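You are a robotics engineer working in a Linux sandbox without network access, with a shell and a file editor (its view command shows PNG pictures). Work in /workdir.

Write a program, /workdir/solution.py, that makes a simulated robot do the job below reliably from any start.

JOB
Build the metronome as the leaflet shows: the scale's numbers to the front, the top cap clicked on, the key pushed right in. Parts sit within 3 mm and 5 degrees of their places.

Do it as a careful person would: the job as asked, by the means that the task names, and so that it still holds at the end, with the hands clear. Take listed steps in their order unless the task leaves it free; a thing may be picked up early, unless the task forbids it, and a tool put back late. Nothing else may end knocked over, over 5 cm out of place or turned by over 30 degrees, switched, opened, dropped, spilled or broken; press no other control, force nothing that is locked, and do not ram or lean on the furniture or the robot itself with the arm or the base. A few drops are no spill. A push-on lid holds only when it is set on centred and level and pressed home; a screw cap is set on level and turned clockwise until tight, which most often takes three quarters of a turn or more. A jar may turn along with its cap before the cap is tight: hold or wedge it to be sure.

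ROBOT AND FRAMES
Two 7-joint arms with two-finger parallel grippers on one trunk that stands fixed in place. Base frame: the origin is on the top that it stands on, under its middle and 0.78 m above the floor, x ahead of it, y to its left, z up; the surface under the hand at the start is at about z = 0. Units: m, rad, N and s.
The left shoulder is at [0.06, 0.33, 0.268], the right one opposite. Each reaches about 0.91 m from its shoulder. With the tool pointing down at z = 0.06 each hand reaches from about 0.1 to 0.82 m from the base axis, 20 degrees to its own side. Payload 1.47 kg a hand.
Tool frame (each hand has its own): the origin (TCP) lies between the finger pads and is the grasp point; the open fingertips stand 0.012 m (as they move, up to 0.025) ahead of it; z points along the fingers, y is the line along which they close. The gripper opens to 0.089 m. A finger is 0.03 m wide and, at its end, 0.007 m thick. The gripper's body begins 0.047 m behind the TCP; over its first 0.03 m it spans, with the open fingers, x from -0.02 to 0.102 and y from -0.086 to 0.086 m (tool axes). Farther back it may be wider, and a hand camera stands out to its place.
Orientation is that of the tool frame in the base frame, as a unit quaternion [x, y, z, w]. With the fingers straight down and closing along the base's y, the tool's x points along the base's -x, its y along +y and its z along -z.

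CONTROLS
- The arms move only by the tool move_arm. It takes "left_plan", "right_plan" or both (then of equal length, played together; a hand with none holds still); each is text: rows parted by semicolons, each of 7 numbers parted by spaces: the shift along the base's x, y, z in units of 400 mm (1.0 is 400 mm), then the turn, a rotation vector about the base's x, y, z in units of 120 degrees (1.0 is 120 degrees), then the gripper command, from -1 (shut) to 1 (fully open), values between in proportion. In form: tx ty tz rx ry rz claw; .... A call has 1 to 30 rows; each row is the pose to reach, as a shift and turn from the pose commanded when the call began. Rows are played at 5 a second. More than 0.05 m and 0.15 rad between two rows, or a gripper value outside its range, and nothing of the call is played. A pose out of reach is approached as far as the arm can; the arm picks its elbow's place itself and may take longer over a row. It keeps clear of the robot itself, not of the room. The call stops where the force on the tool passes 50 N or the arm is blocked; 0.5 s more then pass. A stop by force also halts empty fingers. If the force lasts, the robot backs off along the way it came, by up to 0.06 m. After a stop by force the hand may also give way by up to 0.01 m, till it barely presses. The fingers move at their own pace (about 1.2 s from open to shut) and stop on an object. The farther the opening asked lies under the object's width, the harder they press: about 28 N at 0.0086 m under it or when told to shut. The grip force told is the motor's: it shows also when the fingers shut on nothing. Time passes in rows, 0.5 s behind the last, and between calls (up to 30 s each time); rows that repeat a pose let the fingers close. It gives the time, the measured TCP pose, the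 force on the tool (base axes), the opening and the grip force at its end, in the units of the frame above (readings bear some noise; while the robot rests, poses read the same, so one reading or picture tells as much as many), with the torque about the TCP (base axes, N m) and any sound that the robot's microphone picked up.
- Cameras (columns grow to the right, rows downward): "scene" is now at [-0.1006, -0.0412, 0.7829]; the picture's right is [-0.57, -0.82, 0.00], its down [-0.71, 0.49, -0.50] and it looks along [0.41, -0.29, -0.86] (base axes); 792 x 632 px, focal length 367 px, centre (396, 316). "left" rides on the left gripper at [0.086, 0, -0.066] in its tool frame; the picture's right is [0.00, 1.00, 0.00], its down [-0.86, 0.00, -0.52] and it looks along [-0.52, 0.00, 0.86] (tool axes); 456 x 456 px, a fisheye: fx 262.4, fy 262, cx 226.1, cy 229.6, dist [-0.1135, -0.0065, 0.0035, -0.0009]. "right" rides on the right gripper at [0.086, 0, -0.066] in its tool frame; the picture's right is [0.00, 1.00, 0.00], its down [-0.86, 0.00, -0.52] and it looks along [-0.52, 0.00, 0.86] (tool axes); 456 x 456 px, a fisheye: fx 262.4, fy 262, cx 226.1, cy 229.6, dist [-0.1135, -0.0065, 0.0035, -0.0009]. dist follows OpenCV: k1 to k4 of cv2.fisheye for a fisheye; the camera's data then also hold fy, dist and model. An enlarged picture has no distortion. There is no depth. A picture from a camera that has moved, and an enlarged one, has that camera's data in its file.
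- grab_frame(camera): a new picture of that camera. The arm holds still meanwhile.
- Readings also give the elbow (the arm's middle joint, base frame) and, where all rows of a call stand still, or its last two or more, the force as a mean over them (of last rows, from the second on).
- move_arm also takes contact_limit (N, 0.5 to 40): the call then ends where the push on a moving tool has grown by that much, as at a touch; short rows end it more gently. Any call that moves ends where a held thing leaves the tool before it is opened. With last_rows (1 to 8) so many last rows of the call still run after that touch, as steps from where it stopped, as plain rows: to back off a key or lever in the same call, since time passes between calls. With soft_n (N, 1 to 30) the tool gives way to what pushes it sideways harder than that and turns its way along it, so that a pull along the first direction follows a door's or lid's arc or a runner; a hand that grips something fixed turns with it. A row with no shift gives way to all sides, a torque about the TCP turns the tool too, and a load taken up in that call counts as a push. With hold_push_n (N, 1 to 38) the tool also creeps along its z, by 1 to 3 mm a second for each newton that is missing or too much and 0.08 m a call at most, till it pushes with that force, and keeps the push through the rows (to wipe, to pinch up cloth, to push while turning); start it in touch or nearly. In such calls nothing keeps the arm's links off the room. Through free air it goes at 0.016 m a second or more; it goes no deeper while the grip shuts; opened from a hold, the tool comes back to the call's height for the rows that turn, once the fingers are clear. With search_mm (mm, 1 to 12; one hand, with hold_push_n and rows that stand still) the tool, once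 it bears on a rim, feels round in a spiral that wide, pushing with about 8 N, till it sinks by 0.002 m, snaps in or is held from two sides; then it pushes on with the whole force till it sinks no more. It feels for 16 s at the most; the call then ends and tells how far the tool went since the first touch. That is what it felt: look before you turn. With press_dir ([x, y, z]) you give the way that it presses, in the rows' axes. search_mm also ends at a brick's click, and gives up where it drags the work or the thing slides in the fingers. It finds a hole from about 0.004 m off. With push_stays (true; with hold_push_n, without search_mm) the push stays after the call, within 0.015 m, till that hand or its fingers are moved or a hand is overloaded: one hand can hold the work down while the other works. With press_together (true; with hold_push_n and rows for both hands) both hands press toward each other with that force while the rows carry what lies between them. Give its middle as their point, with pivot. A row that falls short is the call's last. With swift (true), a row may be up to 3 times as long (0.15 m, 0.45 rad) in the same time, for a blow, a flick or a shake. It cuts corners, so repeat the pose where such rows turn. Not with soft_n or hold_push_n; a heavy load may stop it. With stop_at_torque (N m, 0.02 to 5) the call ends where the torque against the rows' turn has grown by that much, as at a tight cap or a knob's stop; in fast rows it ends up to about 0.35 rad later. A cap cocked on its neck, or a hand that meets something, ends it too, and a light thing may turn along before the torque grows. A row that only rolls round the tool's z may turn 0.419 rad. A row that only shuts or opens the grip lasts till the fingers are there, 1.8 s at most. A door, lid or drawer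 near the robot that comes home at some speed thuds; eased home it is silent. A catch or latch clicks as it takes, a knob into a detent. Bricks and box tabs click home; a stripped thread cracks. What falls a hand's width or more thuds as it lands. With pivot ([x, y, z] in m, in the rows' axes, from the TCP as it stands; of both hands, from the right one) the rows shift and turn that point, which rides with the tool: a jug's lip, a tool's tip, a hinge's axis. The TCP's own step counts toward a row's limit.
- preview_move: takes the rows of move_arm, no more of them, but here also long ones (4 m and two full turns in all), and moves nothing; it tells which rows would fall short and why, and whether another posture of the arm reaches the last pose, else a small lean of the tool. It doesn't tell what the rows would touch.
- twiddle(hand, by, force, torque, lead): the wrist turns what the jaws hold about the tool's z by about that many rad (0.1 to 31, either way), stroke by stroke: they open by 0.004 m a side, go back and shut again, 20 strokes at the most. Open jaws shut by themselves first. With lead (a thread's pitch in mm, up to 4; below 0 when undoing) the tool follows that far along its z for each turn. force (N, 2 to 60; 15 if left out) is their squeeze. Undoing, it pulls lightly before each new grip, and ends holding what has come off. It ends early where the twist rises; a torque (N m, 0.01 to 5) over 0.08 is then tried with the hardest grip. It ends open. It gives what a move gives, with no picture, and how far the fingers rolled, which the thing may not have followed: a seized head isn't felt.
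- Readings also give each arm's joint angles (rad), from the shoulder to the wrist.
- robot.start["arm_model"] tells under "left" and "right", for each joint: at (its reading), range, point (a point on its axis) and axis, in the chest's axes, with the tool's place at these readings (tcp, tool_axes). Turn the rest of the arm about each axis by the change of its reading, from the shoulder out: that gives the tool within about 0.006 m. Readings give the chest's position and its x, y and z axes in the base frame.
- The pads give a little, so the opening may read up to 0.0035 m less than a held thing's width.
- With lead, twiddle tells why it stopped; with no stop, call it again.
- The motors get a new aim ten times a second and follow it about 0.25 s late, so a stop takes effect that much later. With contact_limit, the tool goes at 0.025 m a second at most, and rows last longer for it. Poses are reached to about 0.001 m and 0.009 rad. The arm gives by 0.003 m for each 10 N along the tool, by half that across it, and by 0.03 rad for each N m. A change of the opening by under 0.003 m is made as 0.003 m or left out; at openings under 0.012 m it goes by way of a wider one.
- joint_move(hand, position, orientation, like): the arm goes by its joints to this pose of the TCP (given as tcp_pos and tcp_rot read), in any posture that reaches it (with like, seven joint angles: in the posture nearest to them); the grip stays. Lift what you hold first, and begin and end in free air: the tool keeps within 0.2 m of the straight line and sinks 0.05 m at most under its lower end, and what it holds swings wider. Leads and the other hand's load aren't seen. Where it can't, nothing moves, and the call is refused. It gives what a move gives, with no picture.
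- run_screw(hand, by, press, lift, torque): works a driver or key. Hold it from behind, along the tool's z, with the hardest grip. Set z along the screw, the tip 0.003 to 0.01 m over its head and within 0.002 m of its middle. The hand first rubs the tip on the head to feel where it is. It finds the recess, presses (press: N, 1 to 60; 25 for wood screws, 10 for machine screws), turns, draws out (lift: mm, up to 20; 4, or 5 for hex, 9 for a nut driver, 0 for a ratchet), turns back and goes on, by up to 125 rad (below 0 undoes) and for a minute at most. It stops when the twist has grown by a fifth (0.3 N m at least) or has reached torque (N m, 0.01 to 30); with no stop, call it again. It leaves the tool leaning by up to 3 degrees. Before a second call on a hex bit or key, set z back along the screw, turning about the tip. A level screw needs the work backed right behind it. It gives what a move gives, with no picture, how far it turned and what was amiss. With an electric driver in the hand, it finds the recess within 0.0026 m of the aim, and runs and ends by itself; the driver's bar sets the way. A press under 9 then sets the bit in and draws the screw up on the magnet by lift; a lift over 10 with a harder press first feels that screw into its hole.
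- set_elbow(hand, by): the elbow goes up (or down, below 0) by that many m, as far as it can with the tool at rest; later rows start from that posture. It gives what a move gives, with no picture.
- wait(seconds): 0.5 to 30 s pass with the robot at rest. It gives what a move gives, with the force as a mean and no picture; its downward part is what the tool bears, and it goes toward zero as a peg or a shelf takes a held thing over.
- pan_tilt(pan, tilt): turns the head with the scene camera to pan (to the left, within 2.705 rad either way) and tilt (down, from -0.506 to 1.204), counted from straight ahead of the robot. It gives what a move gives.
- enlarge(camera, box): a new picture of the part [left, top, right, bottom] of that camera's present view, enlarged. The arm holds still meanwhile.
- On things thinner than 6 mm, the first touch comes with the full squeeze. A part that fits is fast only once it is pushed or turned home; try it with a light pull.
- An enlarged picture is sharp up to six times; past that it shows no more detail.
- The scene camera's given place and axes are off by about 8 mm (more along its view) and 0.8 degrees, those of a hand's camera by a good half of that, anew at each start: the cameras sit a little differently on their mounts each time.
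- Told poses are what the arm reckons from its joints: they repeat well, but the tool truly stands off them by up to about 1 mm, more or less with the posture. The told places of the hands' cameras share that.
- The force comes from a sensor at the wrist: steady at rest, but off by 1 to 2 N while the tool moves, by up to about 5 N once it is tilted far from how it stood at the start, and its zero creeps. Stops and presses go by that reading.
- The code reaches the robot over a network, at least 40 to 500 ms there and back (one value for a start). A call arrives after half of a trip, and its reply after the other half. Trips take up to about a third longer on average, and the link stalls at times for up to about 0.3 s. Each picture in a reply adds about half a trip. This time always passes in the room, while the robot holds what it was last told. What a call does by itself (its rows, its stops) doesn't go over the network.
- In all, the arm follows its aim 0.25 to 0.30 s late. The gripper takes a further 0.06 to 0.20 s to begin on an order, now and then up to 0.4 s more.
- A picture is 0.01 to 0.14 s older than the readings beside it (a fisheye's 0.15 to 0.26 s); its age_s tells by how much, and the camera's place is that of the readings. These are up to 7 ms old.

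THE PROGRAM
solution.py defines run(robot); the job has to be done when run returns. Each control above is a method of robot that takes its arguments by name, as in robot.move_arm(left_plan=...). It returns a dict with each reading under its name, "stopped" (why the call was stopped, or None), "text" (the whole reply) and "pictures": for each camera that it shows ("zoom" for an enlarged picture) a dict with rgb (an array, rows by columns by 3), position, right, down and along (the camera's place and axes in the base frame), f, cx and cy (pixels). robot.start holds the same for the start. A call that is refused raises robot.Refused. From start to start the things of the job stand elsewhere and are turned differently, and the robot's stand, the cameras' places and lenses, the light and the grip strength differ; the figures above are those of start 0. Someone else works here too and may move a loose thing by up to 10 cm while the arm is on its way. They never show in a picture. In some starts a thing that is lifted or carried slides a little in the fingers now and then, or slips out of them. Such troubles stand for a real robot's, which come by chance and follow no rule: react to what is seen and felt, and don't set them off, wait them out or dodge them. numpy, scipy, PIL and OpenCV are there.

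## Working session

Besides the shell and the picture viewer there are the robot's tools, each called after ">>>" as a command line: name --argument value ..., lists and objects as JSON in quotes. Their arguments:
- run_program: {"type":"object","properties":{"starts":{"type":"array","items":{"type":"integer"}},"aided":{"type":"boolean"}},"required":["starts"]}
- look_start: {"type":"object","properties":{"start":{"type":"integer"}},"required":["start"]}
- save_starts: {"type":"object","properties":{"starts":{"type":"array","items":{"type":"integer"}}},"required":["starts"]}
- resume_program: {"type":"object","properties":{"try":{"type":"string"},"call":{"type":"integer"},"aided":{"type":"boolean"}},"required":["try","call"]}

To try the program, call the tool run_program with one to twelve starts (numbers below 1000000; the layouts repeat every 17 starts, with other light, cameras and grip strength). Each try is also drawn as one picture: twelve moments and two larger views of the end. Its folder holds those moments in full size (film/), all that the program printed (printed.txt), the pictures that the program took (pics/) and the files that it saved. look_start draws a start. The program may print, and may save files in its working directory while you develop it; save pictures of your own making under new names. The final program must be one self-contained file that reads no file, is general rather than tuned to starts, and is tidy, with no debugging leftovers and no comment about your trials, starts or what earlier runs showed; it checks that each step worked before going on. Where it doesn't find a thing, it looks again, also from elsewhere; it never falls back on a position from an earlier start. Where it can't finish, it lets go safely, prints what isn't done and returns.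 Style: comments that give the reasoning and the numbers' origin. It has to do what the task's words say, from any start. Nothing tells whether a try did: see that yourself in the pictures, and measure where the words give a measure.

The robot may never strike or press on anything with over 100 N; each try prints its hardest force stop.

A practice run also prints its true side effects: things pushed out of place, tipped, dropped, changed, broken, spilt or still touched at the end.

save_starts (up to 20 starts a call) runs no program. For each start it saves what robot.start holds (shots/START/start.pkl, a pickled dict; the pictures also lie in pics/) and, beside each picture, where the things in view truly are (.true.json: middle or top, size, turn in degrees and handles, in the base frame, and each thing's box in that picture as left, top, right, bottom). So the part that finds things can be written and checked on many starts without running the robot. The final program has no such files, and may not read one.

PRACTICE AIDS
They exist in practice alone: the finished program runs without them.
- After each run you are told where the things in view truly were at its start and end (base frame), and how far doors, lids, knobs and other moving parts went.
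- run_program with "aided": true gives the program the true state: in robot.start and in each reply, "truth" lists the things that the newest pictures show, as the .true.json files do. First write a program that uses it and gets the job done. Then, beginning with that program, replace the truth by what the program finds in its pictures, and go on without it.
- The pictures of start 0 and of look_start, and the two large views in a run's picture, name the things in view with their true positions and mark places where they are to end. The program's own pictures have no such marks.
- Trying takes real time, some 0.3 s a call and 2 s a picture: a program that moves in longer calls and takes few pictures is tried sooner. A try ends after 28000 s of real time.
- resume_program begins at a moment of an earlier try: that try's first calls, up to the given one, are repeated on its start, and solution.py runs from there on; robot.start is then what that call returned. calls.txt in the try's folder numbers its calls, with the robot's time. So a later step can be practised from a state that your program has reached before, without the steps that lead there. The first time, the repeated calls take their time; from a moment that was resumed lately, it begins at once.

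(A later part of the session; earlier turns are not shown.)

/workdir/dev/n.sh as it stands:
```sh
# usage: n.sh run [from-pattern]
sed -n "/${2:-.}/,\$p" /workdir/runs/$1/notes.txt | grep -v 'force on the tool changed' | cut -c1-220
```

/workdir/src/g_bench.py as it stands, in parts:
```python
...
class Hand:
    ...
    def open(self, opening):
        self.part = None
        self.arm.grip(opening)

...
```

```bash
cd /workdir && cat dev/calls.py dev/tr.py; python dev/calls.py 022_start14 93 123 | cut -c1-250
```

```text
import sys; sys.path.insert(0,'/workdir/dev')
import pickle,glob,numpy as np
from scipy.spatial.transform import Rotation as R
L=pickle.load(open(glob.glob(f'/workdir/runs/{sys.argv[1]}/log.pkl')[0],'rb'))
a,b=int(sys.argv[2]),int(sys.argv[3]); name=sys.argv[4] if len(sys.argv)>4 else None
for i,(n,k,o) in list(enumerate(L))[a:b+1]:
    s='%d %s %s'%(i,n,{q:(v.count(';')+1 if 'plan' in q else np.round(v,2).tolist() if q!='hand' else v) for q,v in k.items() if q not in('camera','box')})
    if 'right_tcp_pos' in o:
        M=R.from_quat(o['right_tcp_rot']).as_matrix()
        s+=' t%.0f %s yaw%.0f z%s F%s o%.1f'%(o['t'],(np.array(o['right_tcp_pos'])*1000).round(1).tolist(),np.degrees(np.arctan2(M[1,0],M[0,0])),np.degrees(M[:2,2]).round(1).tolist(),o['right_force'],o['right_opening']*1000)
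    s+=' '+str(o.get('stopped') or '')[:70]+str(o.get('heard',''))+str(o.get('refused',''))
    if name=='text': s+='\n'+o['text']
    elif name: s+=''.join(' T%s %s %s'%(t['centre'],t.get('yaw'),t.get('tilt')) for t in o.get('truth',[]) if name in t['name'])
    print(s)
# usage: tr.py run a b name...   truth changes relative to the board's centre (mm)
import sys,pickle,numpy as np
L=pickle.load(open(f'/workdir/runs/{sys.argv[1]}/log.pkl','rb')); last=None
B=[t for c in L for t in c[2].get('truth',[]) if t['name']=='project board'][0]['centre']; B=np.array([B[0],B[1],.008])
for i,(n,k,o) in list(enumerate(L))[int(sys.argv[2]):int(sys.argv[3])+1]:
    s=' '.join('%s(%d,%d,%d y%d t%s)'%(q[:3],*np.round((t['centre']-B)*1000),t['yaw']+90,t.get('tilt')) for q in sys.argv[4:] for t in o.get('truth',[]) if t['name'].endswith(' '+q) and 'yaw' in t)
    if s!=last: print(i,o.get('right_opening',''),s)
    last=s
93 enlarge {} 
94 move_arm {'right_plan': 10} t211 [230.5, -289.5, 212.7] yaw3 z[-0.7, -0.1] F[-0.2, 0.4, -0.6] o4.6 
95 enlarge {} 
96 enlarge {} 
97 move_arm {'right_plan': 5} t214 [230.3, -311.8, 212.1] yaw4 z[-0.7, -0.1] F[0.1, 0.3, -1.1] o4.6 
98 move_arm {'right_plan': 21, 'contact_limit': 3.5} t216 [231.0, -311.9, 202.6] yaw4 z[-0.8, -0.1] F[-0.2, 0.1, 0.2] o4.6 stopped in row 8 (right hand): the force on the tool changed by as muc
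99 move_arm {'right_plan': 3, 'hold_push_n': 5, 'search_mm': 3, 'press_dir': [0.0, 0.0, -1.0]} t233 [231.5, -314.6, 202.1] yaw3 z[-0.6, 0.6] F[1.1, 1.3, 4.8] o4.6 
100 move_arm {'right_plan': 2} t234 [229.9, -314.7, 204.4] yaw4 z[-0.7, -0.1] F[-0.2, 0.1, -0.9] o4.6 
101 move_arm {'right_plan': 2} t235 [230.5, -311.3, 211.7] yaw4 z[-0.5, -0.8] F[-0.3, 0.1, -0.5] o4.6 
102 move_arm {'right_plan': 11} t239 [229.4, -289.7, 212.2] yaw4 z[-0.5, -0.8] F[-0.3, 0.1, -0.7] o4.6 
103 enlarge {} 
104 enlarge {} 
105 move_arm {'right_plan': 5} t242 [230.5, -311.1, 211.6] yaw3 z[0.6, -0.9] F[-0.1, 0.0, -0.7] o4.6 
106 move_arm {'right_plan': 21, 'contact_limit': 3.5} t244 [230.9, -311.9, 201.8] yaw3 z[0.6, -0.9] F[-0.5, -0.1, -0.1] o4.6 stopped in row 8 (right hand): the force on the tool changed by as muc
107 move_arm {'right_plan': 3, 'hold_push_n': 5, 'search_mm': 3, 'press_dir': [0.0, 0.0, -1.0]} t261 [230.3, -314.3, 201.3] yaw3 z[1.4, -0.1] F[0.8, 1.4, 4.4] o4.6 
108 move_arm {'right_plan': 2} t262 [229.0, -314.4, 203.4] yaw4 z[0.6, -0.9] F[0.0, 0.1, -0.9] o4.6 
109 move_arm {'right_plan': 2} t263 [230.1, -311.6, 210.8] yaw4 z[0.2, -0.5] F[-0.1, 0.2, -0.8] o4.6 
110 move_arm {'right_plan': 9} t267 [229.7, -290.0, 211.4] yaw3 z[0.4, -0.4] F[-0.2, 0.0, -0.2] o4.6 
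111 enlarge {} 
112 enlarge {} 
113 move_arm {'right_plan': 5} t270 [231.0, -311.7, 209.9] yaw3 z[0.6, -0.8] F[-0.4, 0.4, -0.8] o4.6 
114 move_arm {'right_plan': 20, 'contact_limit': 3.5} t272 [231.5, -311.9, 201.4] yaw3 z[0.6, -0.8] F[-0.3, 0.0, -0.3] o4.6 stopped in row 7 (right hand): the force on the tool changed by as muc
115 move_arm {'right_plan': 3, 'hold_push_n': 5, 'search_mm': 3, 'press_dir': [0.0, 0.0, -1.0]} t290 [231.7, -314.5, 201.1] yaw2 z[1.3, -0.2] F[1.2, 1.4, 4.9] o4.6 
116 move_arm {'right_plan': 2} t291 [230.2, -315.3, 203.1] yaw3 z[1.1, -0.7] F[0.2, 0.1, -0.7] o4.6 
117 move_arm {'right_plan': 2} t292 [230.6, -312.5, 209.9] yaw3 z[0.9, -0.7] F[-0.1, 0.4, -1.0] o4.6 
118 move_arm {'right_plan': 11} t295 [229.9, -290.7, 211.5] yaw3 z[1.0, -0.7] F[-0.2, 0.4, -0.2] o4.6 
119 enlarge {} 
120 enlarge {} 
121 move_arm {'right_plan': 5} t299 [230.8, -312.6, 209.8] yaw3 z[1.4, -0.6] F[-0.2, 0.6, -0.4] o4.6 
122 move_arm {'right_plan': 20, 'contact_limit': 3.5} t301 [231.2, -312.4, 201.1] yaw3 z[1.4, -0.6] F[-0.4, 0.6, 0.1] o4.6 stopped in row 8 (right hand): the force on the tool changed by as muc
123 move_arm {'right_plan': 3, 'hold_push_n': 5, 'search_mm': 3, 'press_dir': [0.0, 0.0, -1.0]} t314 [230.0, -315.9, 160.4] yaw3 z[1.5, -0.3] F[-0.2, 0.4, 0.2] o4.6 stopped in row 3 (right hand): it sank and bears again, or is held fro
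```

```bash
cd /workdir && cat > dev/jt.py <<'E'
# usage: jt.py run a b : joints, elbow, and miss of each right move (commanded last row vs measured)
import sys,pickle,numpy as np
from scipy.spatial.transform import Rotation as R
L=pickle.load(open(f'/workdir/runs/{sys.argv[1]}/log.pkl','rb'))
if len(sys.argv)>4: print(np.round(L[0][2]['arm_model']['right']['range'],2).tolist())
for i,(n,k,o) in list(enumerate(L))[int(sys.argv[2]):int(sys.argv[3])+1]:
    if 'right_plan' in k and 'right_tcp_pos' in o:
        M=R.from_quat(o['right_tcp_rot']).as_matrix()
        print(i,(np.array(o['right_tcp_pos'])*1000).round(1).tolist(),'yaw%.0f'%np.degrees(np.arctan2(M[1,0],M[0,0])),np.round(o['right_joint angles'],2).tolist(),np.round(o['right_elbow'],2).tolist())
E
python dev/jt.py 022_start14 60 99 r; python dev/calls.py 022_start14 121 121 text | cut -c1-600 | head -12;  python dev/calls.py 022_start14 99 99 text | cut -c1-600 | head -8
```

```text
[[-3.05, 3.05], [-2.02, 2.06], [-3.05, 3.05], [-0.05, 3.16], [-3.05, 3.05], [-1.66, 3.11], [-3.05, 3.05]]
60 [310.3, -174.6, 197.6] yaw89 [0.8, -0.58, -0.23, 2.64, -0.13, 1.1, -0.88] [-0.01, -0.42, 0.54]
61 [310.1, -175.2, 144.3] yaw89 [0.8, -0.49, -0.25, 2.74, -0.14, 0.91, -0.89] [0.0, -0.41, 0.55]
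63 [310.0, -175.2, 144.2] yaw89 [0.8, -0.49, -0.25, 2.74, -0.14, 0.91, -0.89] [0.0, -0.41, 0.55]
64 [311.9, -175.5, 199.4] yaw89 [0.82, -0.58, -0.25, 2.63, -0.14, 1.11, -0.88] [-0.01, -0.43, 0.54]
66 [255.0, -310.0, 221.9] yaw90 [0.58, -1.14, -0.34, 2.81, -0.32, 1.45, -1.11] [-0.14, -0.48, 0.44]
69 [255.1, -309.9, 221.8] yaw90 [0.58, -1.14, -0.34, 2.81, -0.32, 1.45, -1.11] [-0.14, -0.48, 0.44]
70 [255.4, -309.8, 199.9] yaw90 [0.58, -1.14, -0.38, 2.87, -0.35, 1.4, -1.1] [-0.14, -0.48, 0.43]
71 [255.8, -312.7, 188.1] yaw89 [0.54, -1.14, -0.39, 2.91, -0.36, 1.36, -1.11] [-0.14, -0.47, 0.43]
72 [255.8, -312.3, 188.0] yaw90 [0.54, -1.14, -0.39, 2.9, -0.36, 1.36, -1.12] [-0.14, -0.47, 0.44]
73 [254.7, -312.0, 187.9] yaw91 [0.54, -1.15, -0.38, 2.91, -0.36, 1.36, -1.13] [-0.14, -0.47, 0.43]
74 [254.7, -311.8, 187.9] yaw91 [0.54, -1.15, -0.38, 2.91, -0.36, 1.36, -1.13] [-0.14, -0.47, 0.43]
75 [254.6, -311.1, 187.8] yaw91 [0.55, -1.14, -0.38, 2.9, -0.36, 1.36, -1.13] [-0.14, -0.48, 0.44]
76 [255.2, -310.3, 188.1] yaw92 [0.56, -1.13, -0.38, 2.9, -0.36, 1.36, -1.13] [-0.14, -0.47, 0.44]
77 [255.2, -310.3, 187.9] yaw92 [0.56, -1.13, -0.38, 2.9, -0.36, 1.36, -1.13] [-0.14, -0.47, 0.44]
78 [255.2, -310.3, 187.9] yaw92 [0.56, -1.13, -0.38, 2.9, -0.36, 1.36, -1.13] [-0.14, -0.47, 0.44]
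79 [255.2, -310.3, 187.9] yaw92 [0.56, -1.13, -0.38, 2.9, -0.36, 1.36, -1.13] [-0.14, -0.47, 0.44]
80 [254.6, -309.8, 242.5] yaw92 [0.58, -1.12, -0.31, 2.75, -0.3, 1.51, -1.13] [-0.13, -0.48, 0.44]
81 [257.5, -314.0, 306.7] yaw121 [0.77, -1.11, -0.33, 2.54, -0.34, 1.69, -1.54] [-0.1, -0.51, 0.44]
83 [256.3, -309.2, 306.7] yaw-39 [-0.16, -0.99, 0.13, 2.54, 0.13, 1.62, 0.59] [-0.15, -0.29, 0.47]
84 [256.0, -306.0, 306.6] yaw-119 [-0.62, -1.14, 0.35, 2.55, 0.37, 1.7, 1.66] [-0.13, -0.17, 0.43]
86 [294.7, -104.6, 201.5] yaw16 [0.09, -0.55, 0.61, 2.53, 0.33, 1.12, 0.19] [-0.06, -0.31, 0.54]
88 [295.4, -104.0, 201.7] yaw16 [0.09, -0.54, 0.62, 2.52, 0.32, 1.13, 0.2] [-0.06, -0.31, 0.54]
89 [295.4, -103.8, 146.6] yaw16 [0.08, -0.45, 0.68, 2.62, 0.33, 0.93, 0.22] [-0.03, -0.3, 0.55]
91 [295.4, -103.7, 146.7] yaw16 [0.08, -0.45, 0.68, 2.62, 0.33, 0.93, 0.22] [-0.03, -0.3, 0.55]
92 [295.7, -102.4, 202.0] yaw16 [0.1, -0.53, 0.61, 2.52, 0.31, 1.12, 0.22] [-0.05, -0.31, 0.54]
94 [230.5, -289.5, 212.7] yaw3 [0.01, -1.18, 0.17, 2.87, 0.15, 1.45, 0.0] [-0.19, -0.32, 0.43]
97 [230.3, -311.8, 212.1] yaw4 [-0.02, -1.19, 0.1, 2.88, 0.09, 1.46, -0.06] [-0.19, -0.32, 0.43]
98 [231.0, -311.9, 202.6] yaw4 [-0.02, -1.19, 0.1, 2.91, 0.09, 1.43, -0.06] [-0.19, -0.32, 0.43]
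99 [231.5, -314.6, 202.1] yaw3 [-0.03, -1.19, 0.08, 2.92, 0.09, 1.43, -0.06] [-0.19, -0.32, 0.42]
121 move_arm {'right_plan': 5} t299 [230.8, -312.6, 209.8] yaw3 z[1.4, -0.6] F[-0.2, 0.6, -0.4] o4.6 
t: 298.9
left_tcp_pos: [0.2598, 0.2993, 0.4995]
left_tcp_rot: [0.0, 1.0, 0.0, 0.001]
left_force: [-0.3, -0.2, -0.9]
left_wrist_torque: [0.03, -0.05, 0.02]
left_opening: 0.0889
left_grip_force: 0.0
left_joint angles: [0.616, -0.726, -0.185, 1.81, -0.14, 2.044, -2.73]
left_elbow: [-0.0619, 0.4279, 0.521]
right_tcp_pos: [0.2308, -0.3126, 0.2098]
right_tcp_rot: [0.999, 0.029, 0.012, 0.006]
99 move_arm {'right_plan': 3, 'hold_push_n': 5, 'search_mm': 3, 'press_dir': [0.0, 0.0, -1.0]} t233 [231.5, -314.6, 202.1] yaw3 z[-0.6, 0.6] F[1.1, 1.3, 4.8] o4.6 
t: 233.3
left_tcp_pos: [0.2597, 0.2993, 0.4995]
left_tcp_rot: [0.0, 1.0, 0.0, 0.001]
left_force: [-0.1, -0.1, -0.8]
left_mean force: [-0.3, -0.19, -0.92]
left_wrist_torque: [0.02, -0.02, 0.02]
left_opening: 0.0889
```

```bash
cd /workdir && for s in 0 2 5 11 12 13 14 15 16; do echo == $s; sh dev/n.sh 022_start$s '== rod' | sed '/== weight/,$d' | grep -E 'held|left|search|settle|check rod|short'; done; for s in 2 4 6 7 8 10 16; do echo == 021 $s; sh dev/n.sh 021_start$s '== rod' | sed '/== weight/,$d' | grep -E 'left|search|short'; done
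```

```text
== 0
96 held rod [-1.2 0.5 0.0 0.5 0.3 -0.1] 0.53 0.60
99 held rod [0.4 -0.1 -1.0 -0.0 0.1 -0.0] 0.56 0.56
101 left 0.41 force [-0.1 0.2 0.8] at [0.5 -0.2 0.4 0.1 0.1 0.1]
107 settle [0.2 -0.4 0.2 -0.0 0.0 0.1] [-0.6 0.4 0.1]
116 check rod [1.1 0.7 0.1 -0.1 -2.2 -0.1] 0.55
== 2
88 held rod [-1.7 -0.0 0.3 0.1 0.6 -0.0] 0.49 0.43
91 held rod [0.1 -0.1 -0.3 -0.1 -0.0 -0.0] 0.66 0.60
93 left -0.25 force [-0.4 0.0 0.6] at [1.2 0.0 -0.2 0.2 -0.2 0.1]
99 settle [-0.1 0.6 -0.5 0.2 -0.0 0.1] [0.9 -1.2 0.1]
108 check rod [0.2 0.4 0.1 0.8 -1.3 0.5] 0.57
== 5
84 held rod [-1.0 0.5 0.1 0.2 0.4 0.0] 0.62 0.59
87 held rod [0.0 -0.1 -0.4 -0.1 -0.2 0.0] 0.69 0.63
89 left -0.51 force [0.1 0.0 0.2] at [1.0 0.2 -0.5 0.0 -0.2 0.1]
95 settle [-0.4 -0.8 -0.5 -0.2 0.1 -0.1] [-0.3 0.2 -0.1]
104 check rod [0.4 -0.1 0.2 0.7 -1.8 -0.5] 0.50
== 11
82 held rod [-1.2 -0.3 0.4 -0.2 0.5 0.0] 0.59 0.54
85 held rod [0.1 0.0 -0.2 0.0 -0.1 -0.0] 0.57 0.62
87 left -0.13 force [0.0 -0.2 0.6] at [0.9 -0.4 -0.1 -0.2 -0.1 0.1]
93 settle [-0.0 -0.3 -0.2 -0.1 0.2 0.1] [0.0 0.1 -0.3]
102 check rod [-0.0 0.4 -0.1 1.3 1.4 0.6] 0.58
111 settle [0.3 0.1 -0.1 0.2 0.1 -0.2] [0.0 0.3 -0.3]
120 check rod [0.6 0.7 0.1 1.1 -1.7 -0.1] 0.64
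== 12
86 held rod [-1.1 0.3 -0.1 -0.0 0.3 0.0] 0.45 0.52
89 held rod [0.5 -0.2 0.1 -0.1 -0.0 0.0] 0.55 0.53
91 left -0.26 force [0.1 -0.1 0.4] at [0.1 -0.6 -0.3 -0.3 0.0 0.1]
96 settle [0.4 -0.3 -0.3 -0.2 -0.1 0.1] [0.1 0.6 -0.1]
105 check rod [0.7 0.0 -0.0 -0.0 -1.8 -0.2] 0.61
== 13
93 held rod [-0.8 1.6 -0.6 0.4 0.3 0.1] 0.44 0.46
96 held rod [0.7 -0.6 0.5 -0.4 -0.2 0.0] 0.58 0.54
98 left -0.22 force [-0.2 -0.2 0.8] at [0.8 0.1 -0.2 -0.1 -0.1 0.1]
104 settle [-0.3 0.4 -0.1 0.1 0.2 0.1] [0.4 0.1 -0.1]
113 check rod [1.1 0.5 0.0 1.2 -1.9 0.1] 0.58
== 14
93 held rod [-0.9 0.3 -0.1 0.2 0.2 -0.0] 0.48 0.48
96 held rod [0.6 -0.4 0.1 -0.2 -0.2 0.0] 0.57 0.54
98 left 26.17 force [-0.3 -0.2 1.3] at [-1.9 -0.2 26.2 -0.0 0.5 1.4]
99 search force [1.0 1.0 5.9] at [-0.8 -1.4 25.7 0.7 0.3 0.2]
104 held rod [-3.1 -0.2 0.1 -0.0 1.3 -0.0] 0.58 0.57
106 left 25.65 force [-0.4 -0.1 0.6] at [-1.5 -2.3 25.6 -0.9 0.4 1.1]
107 search force [0.9 1.4 5.1] at [-0.2 -2.9 25.2 -0.1 -0.4 0.1]
112 held rod [-1.6 0.1 -0.1 0.1 0.5 -0.0] 0.56 0.55
114 left 25.21 force [0.1 -0.4 0.5] at [-2.8 -1.9 25.2 -0.7 0.9 0.5]
115 search force [1.6 1.0 5.7] at [-1.0 -3.2 25.0 -0.1 0.2 -0.2]
120 held rod [-1.5 -0.2 -0.3 -0.1 0.3 -0.0] 0.49 0.55
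121 stop fell short
122 left 24.66 force [-0.2 0.0 0.5] at [-2.7 -2.0 24.7 -0.6 0.5 0.9]
123 stop stopped in row 3 (right hand): it sank and bears again, or is held from two sides; the commanded pose is now the measured one
123 search force [0.0 -0.2 0.6] at [-3.8 -4.7 -16.0 -0.3 0.3 0.9]
125 settle [-0.1 0.2 -15.1 0.0 0.0 -0.2] [-0.8 0.0 -0.4]
134 check rod [-0.5 1.1 -0.1 -5.7 -3.5 0.8] 0.25
== 15
80 held rod [-1.6 -0.3 -0.1 0.3 0.7 -0.1] 0.51 0.58
83 held rod [0.2 -0.0 0.1 0.0 -0.0 -0.0] 0.58 0.53
85 left 25.78 force [0.0 0.1 -0.2] at [-0.1 0.2 25.8 -0.1 0.0 -0.2]
86 stop fell short
86 search force [0.6 1.5 4.2] at [2.5 -1.7 -0.3 0.3 -0.4 -0.2]
91 settle [-2.2 -0.7 -0.3 -0.3 0.6 0.0] [-0.4 -1.0 2.6]
100 check rod [0.7 0.1 0.1 -0.5 -1.9 -0.6] 0.65
== 16
81 held rod [-1.5 0.5 0.3 -0.0 0.6 0.1] 0.58 0.56
84 held rod [-0.0 -0.2 -0.2 -0.1 0.0 0.0] 0.65 0.61
86 left -0.37 force [0.2 0.0 0.4] at [1.2 -0.4 -0.4 -0.4 -0.1 0.1]
92 settle [-0.6 0.1 -0.1 -0.2 0.2 0.1] [-0.1 0.1 -0.4]
101 check rod [0.9 1.0 -0.0 1.0 -1.8 -0.2] 0.58
== 021 2
94 left -0.60 force [-0.3 -0.2 0.7] at [0.5 0.0 -0.6 -0.0 -0.1 -0.2]
== 021 4
85 left 0.32 force [0.3 -0.3 0.3] at [0.3 0.7 0.3 0.1 0.1 0.1]
== 021 6
85 left -0.43 force [0.0 -0.2 0.7] at [0.3 0.2 -0.4 0.0 0.2 -0.0]
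== 021 7
84 left -0.61 force [0.0 -0.2 0.6] at [1.1 -0.1 -0.6 -0.2 -0.0 0.3]
== 021 8
89 left -0.48 force [0.5 0.6 -0.4] at [1.0 0.2 -0.5 0.3 -0.2 -0.0]
== 021 10
83 left -0.34 force [0.0 -0.4 0.8] at [0.9 -0.7 -0.3 -0.2 -0.1 0.1]
== 021 16
84 left -0.13 force [0.1 -0.2 0.4] at [0.2 -0.1 -0.1 0.0 -0.0 -0.1]
```

```bash
cd /workdir && for r in 022_start{0,2,5,11,12,13,14,15,16} 021_start{2,4,6,7,8,10,16}; do echo == $r; sh dev/n.sh $r '== scale' | sed '/== rod/,$d' | grep -E 'left|search|check sc|SLID|short' | tr '\n' '|'; echo; done
```

```text
== 022_start0
58 left 11.56 force [-0.1 -0.2 0.6] at [0.2 0.5 11.6 0.2 0.1 -0.2]|59 search force [-2.6 -0.1 6.0] at [1.4 0.7 10.4 0.0 0.4 0.8]|72 left 10.88 force [-0.3 -0.4 0.3] at [1.5 -0.9 10.9 -0.3 -0.3 -0.6]|73 search force [-0.4 0.1 0.7] at [0.2 0.7 -1.0 -0.2 -0.6 -0.6]|88 check scale [0.3 0.3 -0.1 -0.7 0.1 0.7] 0.60|
== 022_start2
64 left 11.49 force [-0.3 -0.2 0.6] at [-0.1 0.6 11.5 0.3 0.2 -0.3]|65 search force [-0.3 -0.5 0.8] at [-0.5 -2.3 -0.3 -0.5 -1.0 -0.1]|80 check scale [0.2 0.5 0.1 0.4 0.3 -0.5] 0.59|
== 022_start5
61 left -0.66 force [-0.3 0.3 0.5] at [0.4 -0.1 -0.7 -0.1 -0.0 -0.1]|76 check scale [-0.4 -1.1 0.2 0.2 0.2 -0.4] 0.64|
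== 022_start11
58 left 11.43 force [-0.2 0.0 0.6] at [0.4 0.6 11.4 0.1 -0.0 -0.0]|59 search force [-0.6 -0.1 1.1] at [0.6 -0.1 -0.1 -0.2 -1.2 -0.0]|74 check scale [0.2 -0.1 0.1 0.2 0.1 -0.0] 0.70|
== 022_start12
62 left 11.74 force [-0.3 -0.1 0.5] at [0.3 -0.1 11.7 -0.1 0.0 0.1]|63 search force [0.1 0.0 0.5] at [0.2 -0.9 -0.2 0.1 0.2 -0.1]|78 check scale [-0.1 0.1 0.2 -0.2 0.3 0.2] 0.64|
== 022_start13
69 left 12.15 force [-0.4 -0.1 1.1] at [-0.4 -0.2 12.2 0.1 0.2 -0.1]|70 search force [-0.1 -0.7 0.9] at [0.3 2.3 0.0 -0.3 0.2 0.2]|85 check scale [-0.2 -0.3 -0.0 0.2 0.1 -0.4] 0.59|
== 022_start14
70 left 12.24 force [-0.3 -0.2 0.3] at [-0.0 0.4 12.2 -0.0 0.1 -0.3]|71 stop fell short|71 search force [0.3 2.2 4.8] at [1.0 -1.2 0.4 0.6 -0.1 -1.2]|85 check scale [-0.7 0.3 0.1 0.0 0.3 -0.3] 0.63|
== 022_start15
56 left 11.50 force [-0.3 0.3 0.9] at [1.0 0.0 11.5 0.0 -0.2 0.1]|57 search force [0.0 -0.2 0.8] at [1.2 -2.1 -0.5 -0.2 -1.0 0.1]|72 check scale [-0.3 0.3 0.3 -0.1 -0.1 0.7] 0.72|
== 022_start16
57 left 11.77 force [-0.2 -0.2 0.8] at [0.6 -0.1 11.8 -0.0 -0.1 0.0]|58 search force [-0.3 -0.1 0.9] at [-0.0 -0.7 -0.2 0.1 -0.4 0.0]|73 check scale [0.4 0.6 0.0 0.1 0.1 -0.0] 0.70|
== 021_start2
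66 left 11.55 force [-0.1 -0.3 0.3] at [0.6 -0.4 11.5 -0.1 -0.1 0.2]|67 search force [-0.3 -0.3 0.3] at [-1.5 0.3 -0.4 -0.9 -0.0 0.2]|81 check scale [-3.7 -0.0 44.5 0.1 0.2 -0.1] 0.62|
== 021_start4
58 left -0.02 force [0.1 0.0 0.9] at [0.2 0.4 -0.0 -0.0 -0.0 0.0]|72 check scale [-4.1 0.1 44.0 0.2 0.0 -0.2] 0.67|
== 021_start6
58 left 0.24 force [-0.1 -0.1 0.5] at [-0.1 0.3 0.2 0.2 0.2 0.1]|72 check scale [-5.0 -0.4 44.1 -0.1 0.3 -0.3] 0.63|
== 021_start7
57 left -1.04 force [0.0 -0.1 0.7] at [0.6 0.1 -1.0 -0.0 -0.1 -0.2]|71 check scale [-5.0 -0.4 44.2 -0.2 0.0 0.6] 0.67|
== 021_start8
61 left 11.26 force [-0.1 -0.2 0.7] at [0.5 0.6 11.3 0.3 -0.1 -0.1]|62 search force [0.1 -0.3 0.7] at [-0.2 -0.3 -0.6 0.2 -0.0 0.1]|76 check scale [-4.5 0.3 44.3 -0.1 0.1 -0.7] 0.63|
== 021_start10
56 left 0.14 force [-0.2 0.0 0.2] at [1.1 0.4 0.1 0.1 -0.1 0.4]|70 check scale [-3.5 -0.3 44.0 0.3 -0.0 0.1] 0.72|
== 021_start16
56 left 11.69 force [-0.3 -0.3 0.8] at [0.3 -0.1 11.7 0.1 -0.0 0.1]|57 search force [-0.1 0.1 0.8] at [1.2 0.4 -0.4 0.1 0.1 0.2]|71 check scale [-4.5 -0.1 43.8 0.4 -0.0 0.6] 0.69|
```

```bash
cd /workdir && for r in 022_start{5,11,12,13,15,16}; do echo == $r; sed -n '/== key/,$p' runs/$r/notes.txt | grep -E 'left|search|check|SLID|short|press|base' | head -7 | cut -c1-420; done
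```

```text
== 022_start5
277 base plinth [0.4 0.8 0.0 -0.0 -0.0 0.0] 0.35
279 left 21.01 force [-0.1 -0.1 -0.2] at [0.6 -21.0 -1.4 -0.4 -0.3 -0.3]
280 stop fell short
280 search force [-1.0 -4.8 -0.6] at [-2.5 -11.7 0.4 -0.6 -0.1 0.2]
312 stop fell short
333 stop fell short
341 stop fell short
== 022_start11
250 base plinth [0.6 -1.5 0.0 0.0 0.0 -0.1] 0.75
252 left 15.95 force [0.3 0.8 1.0] at [0.3 -16.0 0.9 -0.1 -0.0 -0.1]
253 stop fell short
253 search force [-1.9 -5.8 -0.3] at [0.2 -6.3 0.5 -1.8 -1.4 0.7]
271 press 6.2:7 5.5:8 3.6:8 2.3:8 0.5:8 -0.2:10 -0.3:11 -0.5:14 -0.5:9 -0.5:5 -0.4:2 force [1.3 -2.5 0.1] True [-0.4 0.5 -0.4 -1.4 -1.5 0.2]
282 check plinth [-0.5 1.4 0.3 0.1 -0.0 -0.1] 0.75
282 check key [0.7 -1.4 -0.1 0.2 0.3 1.5] 0.49
== 022_start12
213 base plinth [0.6 -0.9 0.0 0.0 0.0 -0.0] 0.62
215 left 13.51 force [0.4 1.6 0.8] at [-0.2 -13.5 0.3 0.3 -0.1 0.1]
245 press 13.2:1 12.6:3 10.9:4 10.3:4 8.8:5 8.1:6 7.2:6 5.7:7 4.1:7 2.1:7 1.5:7 -0.2:7 -1.2:8 -1.2:9 -1.2:12 -1.3:14 -1.4:10 -1.4:6 -1.6:3 -1.6:1 force [0.9 -0.9 0.2] True [-0.6 1.6 0.4 0.2 -0.1 -0.1]
256 check plinth [0.1 2.0 0.2 0.0 0.1 0.1] 0.70
256 check key [-0.7 -0.4 -0.1 0.4 0.1 -1.3] 0.45
== 022_start13
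242 base plinth [-0.2 -0.1 -0.0 -0.0 0.0 -0.3] 0.77
244 left 13.24 force [-0.4 1.7 0.4] at [-0.1 -13.2 0.6 0.5 -0.3 -0.0]
269 press 13.3:1 12.2:2 11.3:3 10.4:4 9.0:4 7.6:4 6.7:5 4.7:4 3.5:5 2.2:4 0.1:5 -0.5:5 -1.4:6 -1.5:8 -1.6:12 -1.7:8 -1.7:5 -1.5:1 force [1.5 -1.4 0.3] True [-0.8 1.5 1.1 0.1 -0.2 -0.3]
280 check plinth [-0.1 1.2 -0.2 0.1 0.1 0.2] 0.67
280 check key [-0.5 1.2 -0.1 0.3 -0.7 -1.4] 0.45
== 022_start15
209 SLID
209 base plinth [0.8 -1.2 -0.0 0.0 0.0 -0.2] 0.69
211 left 13.22 force [0.0 0.7 0.1] at [-0.5 -13.2 -1.1 -0.6 -0.4 -0.5]
263 press 13.2:1 13.0:4 12.3:5 11.5:6 10.7:7 9.9:9 8.9:10 7.8:11 7.1:12 6.4:13 4.8:13 3.5:14 1.9:13 1.5:16 1.4:17 0.7:18 -1.6:18 -1.9:20 -2.3:21 -3.2:23 -3.9:24 -4.4:24 -5.0:26 -6.0:26 -7.8:26 -9.0:25 -10.4:26 -10.5:22 -10.4:19 -10.0:15 -9.4:12 -8.9:9 -8.8:6 -9.0:2 force [3.0 -1.7 0.5] False [-0.7 9.0 -6.1 -0.6 -0.5 -0.3]
274 check plinth [0.0 2.3 0.3 0.0 0.1 -0.1] 0.70
274 check key [-1.2 1.5 0.0 0.1 -1.0 -1.3] 0.46
308 press -1.6:3 -1.6:5 -1.8:8 -1.9:10 -2.0:11 -1.8:13 -1.9:15 -2.2:18 -2.3:14 -2.3:11 -2.3:6 -2.2:4 -2.2:1 force [2.1 -1.2 1.8] True [-1.2 2.2 -0.1 0.3 -1.1 -1.6]
== 022_start16
209 base plinth [-0.5 -0.0 -0.0 0.0 0.0 0.1] 0.63
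211 left 9.73 force [1.0 1.2 -0.3] at [-0.1 -9.7 0.2 0.3 0.1 -0.1]
247 press 9.7:2 9.5:5 8.9:6 8.2:7 7.4:8 6.8:9 5.8:10 5.3:12 4.1:13 2.6:14 1.4:13 -0.6:14 -1.5:13 -2.5:14 -4.2:15 -4.3:17 -4.5:20 -4.7:21 -4.6:18 -4.4:13 -4.4:9 -4.7:6 -4.6:1 force [1.3 -1.0 2.4] True [-0.3 4.6 -0.7 0.4 0.1 -0.1]
258 check plinth [-0.1 0.7 -0.2 0.1 0.1 0.0] 0.66
258 check key [-0.2 3.5 0.0 0.3 1.0 -0.3] 0.45
294 press -3.5:3 -3.6:5 -3.6:7 -3.8:8 -3.9:12 -4.0:13 -4.1:16 -4.4:19 -4.6:14 -4.4:11 -4.3:6 -4.2:4 -4.2:3 -4.4:0 force [0.3 -0.4 2.9] True [-0.2 4.4 -0.1 0.5 0.9 -0.3]
305 check plinth [-0.1 1.3 -0.2 0.0 0.1 0.0] 0.69
```

```bash
cd /workdir && python dev/tr.py 022_start0 1 310 plinth movement key | awk 'NR<4 || $1>180' | cut -c1-150; grep -E 'plinth|movement' runs/022_start0/notes.txt | head -20; echo; python dev/tr.py 022_start16 1 310 plinth movement key | awk 'NR<4 || $1>180' | cut -c1-150; grep -E 'plinth|movement' runs/022_start16/notes.txt | head -18
```

```text
1 0.0889 mov(-48,295,20 y116 t0) key(-48,-291,14 y0 t0)
4 0.0889 pli(0,0,15 y0 t0) mov(-48,295,20 y116 t0) key(-48,-291,14 y0 t0)
28 0.048 pli(0,0,15 y0 t0) mov(-47,296,32 y116 t0) key(-48,-291,14 y0 t0)
219 0.0039 pli(1,0,15 y0 t0) mov(-2,0,36 y0 t0) key(-47,-291,14 y0 t2)
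220 0.0039 pli(1,0,15 y0 t0) mov(-2,0,36 y0 t0) key(-45,-292,69 y0 t1)
224 0.0039 pli(1,0,15 y0 t0) mov(-2,0,36 y0 t0) key(-45,-292,69 y-1 t1)
226 0.0039 pli(1,0,15 y0 t0) mov(-2,0,36 y0 t0) key(-7,-102,39 y-2 t1)
229 0.0039 pli(1,0,15 y0 t0) mov(-2,0,36 y0 t0) key(-6,-102,39 y-2 t1)
230 0.0039 pli(1,0,15 y0 t0) mov(-2,0,36 y0 t0) key(-5,-54,39 y-2 t1)
231 0.0039 pli(1,0,15 y0 t0) mov(-2,1,36 y0 t0) key(-5,-54,39 y-2 t1)
234 0.0039 pli(1,0,15 y0 t0) mov(-2,1,36 y-1 t0) key(-5,-53,39 y-2 t1)
236 0.0039 pli(1,0,15 y0 t0) mov(-2,1,36 y-1 t0) key(-5,-52,39 y-1 t1)
237 0.0039 pli(1,0,15 y0 t0) mov(-1,1,36 y-2 t0) key(-5,-50,39 y-1 t1)
238 0.0039 pli(1,0,15 y0 t0) mov(-1,1,36 y-2 t0) key(-5,-49,39 y-2 t1)
239 0.0039 pli(1,0,15 y0 t0) mov(-1,1,36 y-2 t0) key(-5,-48,39 y-2 t1)
240 0.0039 pli(1,0,15 y0 t0) mov(-1,1,36 y-2 t0) key(-5,-46,39 y-2 t1)
241 0.0039 pli(1,0,15 y0 t0) mov(-1,1,36 y-2 t0) key(-5,-45,39 y-1 t1)
242 0.0039 pli(1,0,15 y0 t0) mov(-1,1,36 y-2 t0) key(-5,-43,39 y-1 t1)
244 0.0039 pli(1,0,15 y0 t0) mov(-1,1,36 y-2 t0) key(-4,-43,39 y-1 t1)
245 0.0039 pli(1,0,15 y0 t0) mov(-1,1,36 y-2 t0) key(-4,-43,40 y-1 t1)
247 0.0039 pli(1,0,15 y0 t0) mov(-1,2,36 y-2 t0) key(-4,-42,40 y-1 t1)
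249 0.0039 pli(1,0,15 y0 t0) mov(-1,2,36 y-2 t0) key(-4,-42,40 y-2 t1)
251 0.0039 pli(1,0,15 y0 t0) mov(-1,2,36 y-2 t0) key(-5,-42,39 y-2 t1)
253 0.0039 pli(1,0,15 y0 t0) mov(-1,1,36 y-2 t0) key(-5,-42,39 y-2 t1)
255 0.0218 pli(1,0,15 y0 t0) mov(-1,1,36 y-2 t0) key(-5,-43,39 y-2 t1)
271 0.0039 pli(1,0,15 y0 t0) mov(-1,1,36 y-2 t0) key(-5,-43,39 y-3 t1)
273 0.0039 pli(1,0,15 y0 t0) mov(-1,1,36 y-2 t0) key(-5,-43,39 y-3 t0)
276 0.0039 pli(1,0,15 y0 t0) mov(-1,1,36 y-2 t0) key(-5,-43,39 y-3 t1)
277 0.0039 pli(1,0,15 y0 t0) mov(-1,1,36 y-2 t0) key(-5,-43,39 y-2 t1)
279 0.0039 pli(1,0,15 y0 t0) mov(-1,1,36 y-2 t0) key(-5,-42,39 y-2 t1)
282 0.0039 pli(1,0,15 y0 t0) mov(-1,2,36 y-2 t0) key(-5,-42,40 y-2 t1)
283 0.0039 pli(1,0,15 y0 t0) mov(-1,2,36 y-2 t0) key(-4,-42,40 y-2 t1)
284 0.0039 pli(1,1,15 y0 t0) mov(-1,2,36 y-2 t0) key(-4,-42,40 y-2 t1)
286 0.0039 pli(1,1,15 y0 t0) mov(-1,2,36 y-2 t1) key(-4,-42,40 y-2 t1)
288 0.0039 pli(1,1,15 y0 t0) mov(-1,2,36 y-2 t0) key(-5,-42,40 y-2 t1)
289 0.0039 pli(1,1,15 y0 t0) mov(-1,2,36 y-2 t0) key(-5,-42,39 y-3 t1)
20 find movement [-47.5 294.4 -0.0 -0.0 -0.1 115.5] 0.59
20 == movement 0 False False
23 see movement [1.8 -1.4 -0.2 0.1 0.1 0.9] 0.82
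26 see movement [-0.2 -0.4 0.3 0.0 0.0 0.3] 0.76
29 held movement [-0.2 -0.5 0.1 0.0 -0.4 0.1] 0.76 0.75
32 held movement [-0.0 -0.2 0.1 -0.1 1.1 0.3] 0.72 0.72
32 base plinth [-0.6 0.0 0.0 0.0 -0.0 0.1] 0.56
45 check plinth [-0.4 -0.2 0.0 0.0 0.0 -0.0] 0.60
45 check movement [-0.0 0.2 0.2 0.0 -0.1 -0.8] 0.53
56 base movement [0.7 0.2 0.0 -0.0 0.0 -0.0] 0.76
70 base movement [-0.1 -0.5 0.0 0.0 0.0 0.4] 0.76
88 check movement [-0.2 -0.4 0.3 -0.0 -0.1 -0.7] 0.54
99 base movement [0.4 0.5 -0.0 0.0 0.0 -0.0] 0.71
116 check movement [-0.3 -0.6 0.3 -0.0 -0.1 -0.7] 0.50
149 check movement [-0.1 -1.0 0.3 -0.0 -0.1 -0.7] 0.51
160 base plinth [0.2 0.6 -0.0 -0.0 0.0 0.1] 0.49
179 check plinth [-0.7 1.2 -0.0 -0.0 0.1 -0.1] 0.70
228 base plinth [0.8 -0.1 0.0 -0.0 -0.0 0.3] 0.62
265 check plinth [-0.6 1.1 -0.0 0.0 0.0 -0.1] 0.69
307 check plinth [-0.4 1.0 -0.0 0.0 0.0 -0.0] 0.69

1 0.0889 mov(0,107,20 y3 t0) key(-48,-291,14 y0 t0)
3 0.0889 pli(0,0,15 y0 t0) mov(0,107,20 y3 t0) key(-48,-291,14 y0 t0)
17 0.0889 mov(0,107,20 y3 t0) key(-48,-291,14 y0 t0)
200 0.0038 pli(1,0,15 y0 t0) mov(-2,-1,36 y0 t0) key(-48,-291,14 y-1 t1)
201 0.0038 pli(1,0,15 y0 t0) mov(-2,-1,36 y0 t0) key(-47,-291,69 y-1 t1)
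203 0.0038 mov(-2,-1,36 y0 t0) key(-47,-291,69 y-1 t1)
204 0.0038 pli(1,0,15 y0 t0) mov(-2,-1,36 y0 t0) key(-47,-291,69 y-1 t1)
205 0.0038 pli(1,0,15 y0 t0) mov(-2,-1,36 y0 t0) key(-47,-291,69 y-1 t2)
207 0.0038 pli(1,0,15 y0 t0) mov(-2,-1,36 y0 t0) key(-4,-102,39 y-1 t1)
210 0.0038 pli(1,0,15 y0 t0) mov(-2,-1,36 y0 t0) key(-5,-101,38 y-1 t1)
211 0.0038 pli(1,0,15 y0 t0) mov(-1,1,36 y-2 t0) key(-5,-56,39 y-1 t1)
212 0.0038 pli(1,0,15 y0 t0) mov(-1,1,36 y-2 t0) key(-4,-56,39 y-1 t1)
213 0.0038 pli(1,0,15 y0 t0) mov(-1,1,36 y-2 t0) key(-4,-56,39 y-1 t0)
214 0.0038 pli(1,0,15 y0 t0) mov(-1,1,36 y-2 t0) key(-4,-56,39 y0 t0)
215 0.0038 pli(1,0,15 y0 t0) mov(-1,1,36 y-2 t0) key(-4,-55,39 y0 t1)
216 0.0038 pli(1,0,15 y0 t0) mov(-1,1,36 y-2 t0) key(-4,-55,39 y-1 t0)
217 0.0038 pli(1,0,15 y0 t0) mov(-1,1,36 y-2 t0) key(-4,-54,39 y-1 t0)
220 0.0038 pli(1,0,15 y0 t0) mov(-1,1,36 y-2 t0) key(-5,-53,39 y-1 t0)
221 0.0038 pli(1,0,15 y0 t0) mov(-1,1,36 y-2 t0) key(-4,-53,39 y-1 t0)
222 0.0038 pli(1,0,15 y0 t0) mov(-1,1,36 y-2 t0) key(-4,-52,39 y-1 t0)
224 0.0038 pli(1,0,15 y0 t0) mov(-1,1,36 y-2 t0) key(-4,-51,39 y-1 t0)
225 0.0038 pli(1,0,15 y0 t0) mov(-1,1,36 y-2 t0) key(-4,-50,39 y-1 t0)
227 0.0038 pli(1,0,15 y0 t0) mov(-1,2,36 y-2 t0) key(-4,-49,39 y-1 t0)
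228 0.0038 pli(1,0,15 y0 t0) mov(-1,2,36 y-2 t0) key(-4,-48,39 y-1 t0)
229 0.0038 pli(1,0,15 y0 t0) mov(-1,2,36 y-2 t0) key(-4,-46,39 y-1 t0)
230 0.0038 pli(1,1,15 y0 t0) mov(-1,2,36 y-2 t0) key(-4,-45,39 y-1 t0)
231 0.0038 pli(1,1,15 y0 t0) mov(-1,2,36 y-2 t0) key(-4,-44,39 y-1 t0)
232 0.0038 pli(1,1,15 y0 t0) mov(-1,2,36 y-2 t0) key(-4,-42,39 y-1 t1)
235 0.0038 pli(1,1,15 y0 t0) mov(-1,2,36 y-2 t0) key(-4,-42,39 y-1 t0)
239 0.0038 pli(1,1,15 y0 t0) mov(-1,2,36 y-2 t0) key(-4,-42,39 y-1 t1)
241 0.0038 pli(1,1,15 y0 t0) mov(-1,2,36 y-2 t0) key(-4,-42,38 y-1 t1)
271 0.0038 pli(1,1,15 y0 t0) mov(-1,2,36 y-2 t0) key(-4,-42,39 y-1 t1)
273 0.0038 pli(1,1,15 y0 t0) mov(-1,2,36 y-2 t0) key(-4,-42,38 y-1 t1)
274 0.0038 pli(1,1,15 y0 t0) mov(-1,2,36 y-2 t0) key(-4,-42,39 y-1 t1)
278 0.0038 pli(1,1,15 y0 t0) mov(-1,2,36 y-2 t0) key(-4,-41,39 y-1 t1)
279 0.0038 pli(1,1,15 y0 t0) mov(-1,3,36 y-2 t0) key(-4,-41,39 y-1 t1)
282 0.0038 pli(1,2,15 y0 t0) mov(-1,3,36 y-2 t0) key(-4,-41,39 y-1 t1)
285 0.0038 pli(1,2,15 y0 t0) mov(-1,3,36 y-2 t0) key(-4,-41,38 y-1 t1)
20 find movement [0.1 107.1 0.2 -0.0 -0.0 1.9] 0.58
20 == movement 28 False False
22 see movement [0.2 0.8 -0.2 -0.0 0.1 0.9] 0.85
25 see movement [-0.1 -0.1 -0.2 0.0 0.1 0.0] 0.80
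28 held movement [-0.4 0.6 0.2 0.1 0.7 0.1] 0.79 0.79
31 held movement [-0.1 0.0 -0.1 0.1 0.0 0.0] 0.74 0.75
31 base plinth [-0.1 0.5 -0.0 -0.0 0.0 0.2] 0.60
43 check plinth [-0.3 -0.0 -0.0 -0.0 0.1 0.0] 0.67
43 check movement [-0.0 -0.4 0.2 0.0 -0.2 0.0] 0.64
55 base movement [0.3 0.3 0.0 -0.0 -0.0 -0.1] 0.76
73 check movement [0.2 -0.7 0.1 0.0 -0.2 -0.3] 0.51
84 base movement [0.6 0.9 -0.0 -0.0 0.0 0.0] 0.74
101 check movement [-0.2 -0.6 0.2 0.0 -0.3 -0.1] 0.51
133 check movement [-0.1 -0.9 0.1 0.0 -0.3 -0.3] 0.50
145 base plinth [0.0 -0.1 0.0 0.0 0.0 -0.0] 0.48
163 check plinth [-0.3 -0.1 -0.1 0.0 0.2 -0.1] 0.66
209 base plinth [-0.5 -0.0 -0.0 0.0 0.0 0.1] 0.63
258 check plinth [-0.1 0.7 -0.2 0.1 0.1 0.0] 0.66
```

```bash
cd /workdir && python dev/jt.py 022_start5 146 156; python dev/calls.py 022_start5 153 153 text | grep -vE '^(left_|chest|head)' | cut -c1-500; python dev/jt.py 022_start5 343 351;  python dev/calls.py 022_start5 349 349 text | grep -vE '^(left_|right_|chest|head)' | cut -c1-500; python dev/jt.py 022_start2 264 273;  python dev/calls.py 022_start2 272 272 text | grep -vE '^(left_|right_|chest|head)' | cut -c1-500
```

```text
146 [264.7, -408.5, 202.4] yaw1 [-0.08, -0.97, -0.25, 2.83, -0.21, 1.28, -0.17] [-0.15, -0.33, 0.48]
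147 [264.6, -408.5, 202.4] yaw1 [-0.08, -0.97, -0.25, 2.82, -0.21, 1.28, -0.17] [-0.15, -0.33, 0.48]
148 [264.6, -408.5, 202.4] yaw1 [-0.08, -0.97, -0.25, 2.82, -0.21, 1.28, -0.17] [-0.15, -0.33, 0.48]
149 [264.6, -408.5, 202.3] yaw1 [-0.08, -0.97, -0.25, 2.82, -0.21, 1.28, -0.17] [-0.15, -0.33, 0.48]
150 [264.1, -407.7, 240.2] yaw1 [-0.06, -0.98, -0.22, 2.72, -0.18, 1.39, -0.17] [-0.15, -0.33, 0.48]
151 [253.7, -402.2, 313.3] yaw120 [0.6, -1.19, -0.45, 2.5, -0.46, 1.77, -1.78] [-0.14, -0.49, 0.42]
153 [230.1, -444.4, 304.5] yaw-40 [-0.33, -0.74, -0.2, 2.4, -0.07, 1.73, 0.24] [-0.09, -0.29, 0.52]
154 [230.0, -444.3, 304.5] yaw-40 [-0.33, -0.74, -0.2, 2.4, -0.07, 1.73, 0.24] [-0.09, -0.29, 0.52]
155 [230.4, -444.1, 334.5] yaw-40 [-0.32, -0.72, -0.19, 2.3, -0.06, 1.8, 0.24] [-0.09, -0.29, 0.52]
156 [239.3, -548.5, 401.4] yaw-90 [-0.67, -0.82, -0.0, 2.28, -0.25, 1.49, 0.9] [-0.08, -0.22, 0.51]
153 move_arm {'right_plan': 22} t356 [230.1, -444.4, 304.5] yaw-40 z[-11.2, 9.6] F[-0.2, -0.1, -0.1] o88.8 
t: 356.4
right_tcp_pos: [0.2301, -0.4444, 0.3045]
right_tcp_rot: [0.932, -0.339, -0.122, -0.046]
right_force: [-0.2, -0.1, -0.1]
right_wrist_torque: [0.02, -0.04, -0.02]
right_opening: 0.0888
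right_grip_force: 0.0
right_joint angles: [-0.328, -0.738, -0.199, 2.398, -0.072, 1.728, 0.236]
right_elbow: [-0.0938, -0.288, 0.519]
right joints allow a turn about the tool's z of: [5.061, -5.411]
343 [253.7, -483.5, 59.6] yaw89 [0.74, -0.71, -1.79, 2.51, -0.26, 1.18, -2.23] [-0.05, -0.5, 0.48]
344 [252.1, -482.4, 272.5] yaw89 [0.34, -0.76, -1.11, 2.27, -0.02, 1.72, -2.04] [-0.1, -0.44, 0.5]
349 [273.3, -505.5, 208.1] yaw-70 [-0.73, -0.34, -0.08, 2.42, 0.13, 1.42, 0.38] [0.02, -0.3, 0.56]
350 [273.3, -505.4, 208.1] yaw-70 [-0.73, -0.34, -0.08, 2.42, 0.13, 1.42, 0.38] [0.02, -0.3, 0.56]
351 [272.9, -505.4, 238.0] yaw-70 [-0.73, -0.37, -0.08, 2.35, 0.13, 1.51, 0.39] [0.02, -0.29, 0.56]
349 move_arm {'right_plan': 30} t773 [273.3, -505.5, 208.1] yaw-70 z[-7.3, 20.5] F[-0.6, -0.1, 0.1] o88.3 
t: 773.2
right joints allow a turn about the tool's z of: [2.793, -4.887]
264 [249.0, -365.7, 248.0] yaw-60 [1.69, 1.12, -2.48, 2.56, 0.57, 1.91, -0.05] [0.06, -0.08, 0.43]
265 [248.9, -365.5, 247.0] yaw-60 [1.69, 1.12, -2.47, 2.56, 0.57, 1.91, -0.05] [0.06, -0.08, 0.43]
266 [248.6, -365.0, 274.2] yaw-60 [1.67, 1.1, -2.52, 2.48, 0.54, 1.97, -0.05] [0.07, -0.09, 0.44]
267 [203.5, -424.4, 405.5] yaw-120 [1.22, 0.98, -2.82, 2.17, 0.5, 2.25, 0.56] [0.15, -0.13, 0.47]
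269 [207.1, -334.0, 405.4] yaw40 [2.46, 0.95, -2.7, 2.15, 0.01, 2.06, -1.14] [-0.09, -0.18, 0.48]
270 [209.1, -289.3, 405.3] yaw120 [2.68, 1.33, -2.74, 2.32, 0.13, 1.83, -2.36] [-0.17, -0.19, 0.39]
272 [237.7, -342.7, 301.2] yaw166 [2.94, 1.19, -3.06, 2.65, 0.06, 1.59, -3.06] [-0.19, -0.27, 0.43]
273 [237.6, -342.7, 301.2] yaw166 [2.94, 1.19, -3.06, 2.65, 0.06, 1.59, -3.06] [-0.19, -0.27, 0.43]
272 move_arm {'right_plan': 13} t528 [237.7, -342.7, 301.2] yaw166 z[4.8, -1.5] F[-0.3, -0.1, -0.3] o49.7 
t: 527.5
right hand out of reach, approached as far as the arm can: row 9 (row 9: joint 3, 7 at its end (1 is at the shoulder); short by 0.008 m and 0.052 rad)
right joints allow a turn about the tool's z of: [1.92, 0.0]
```

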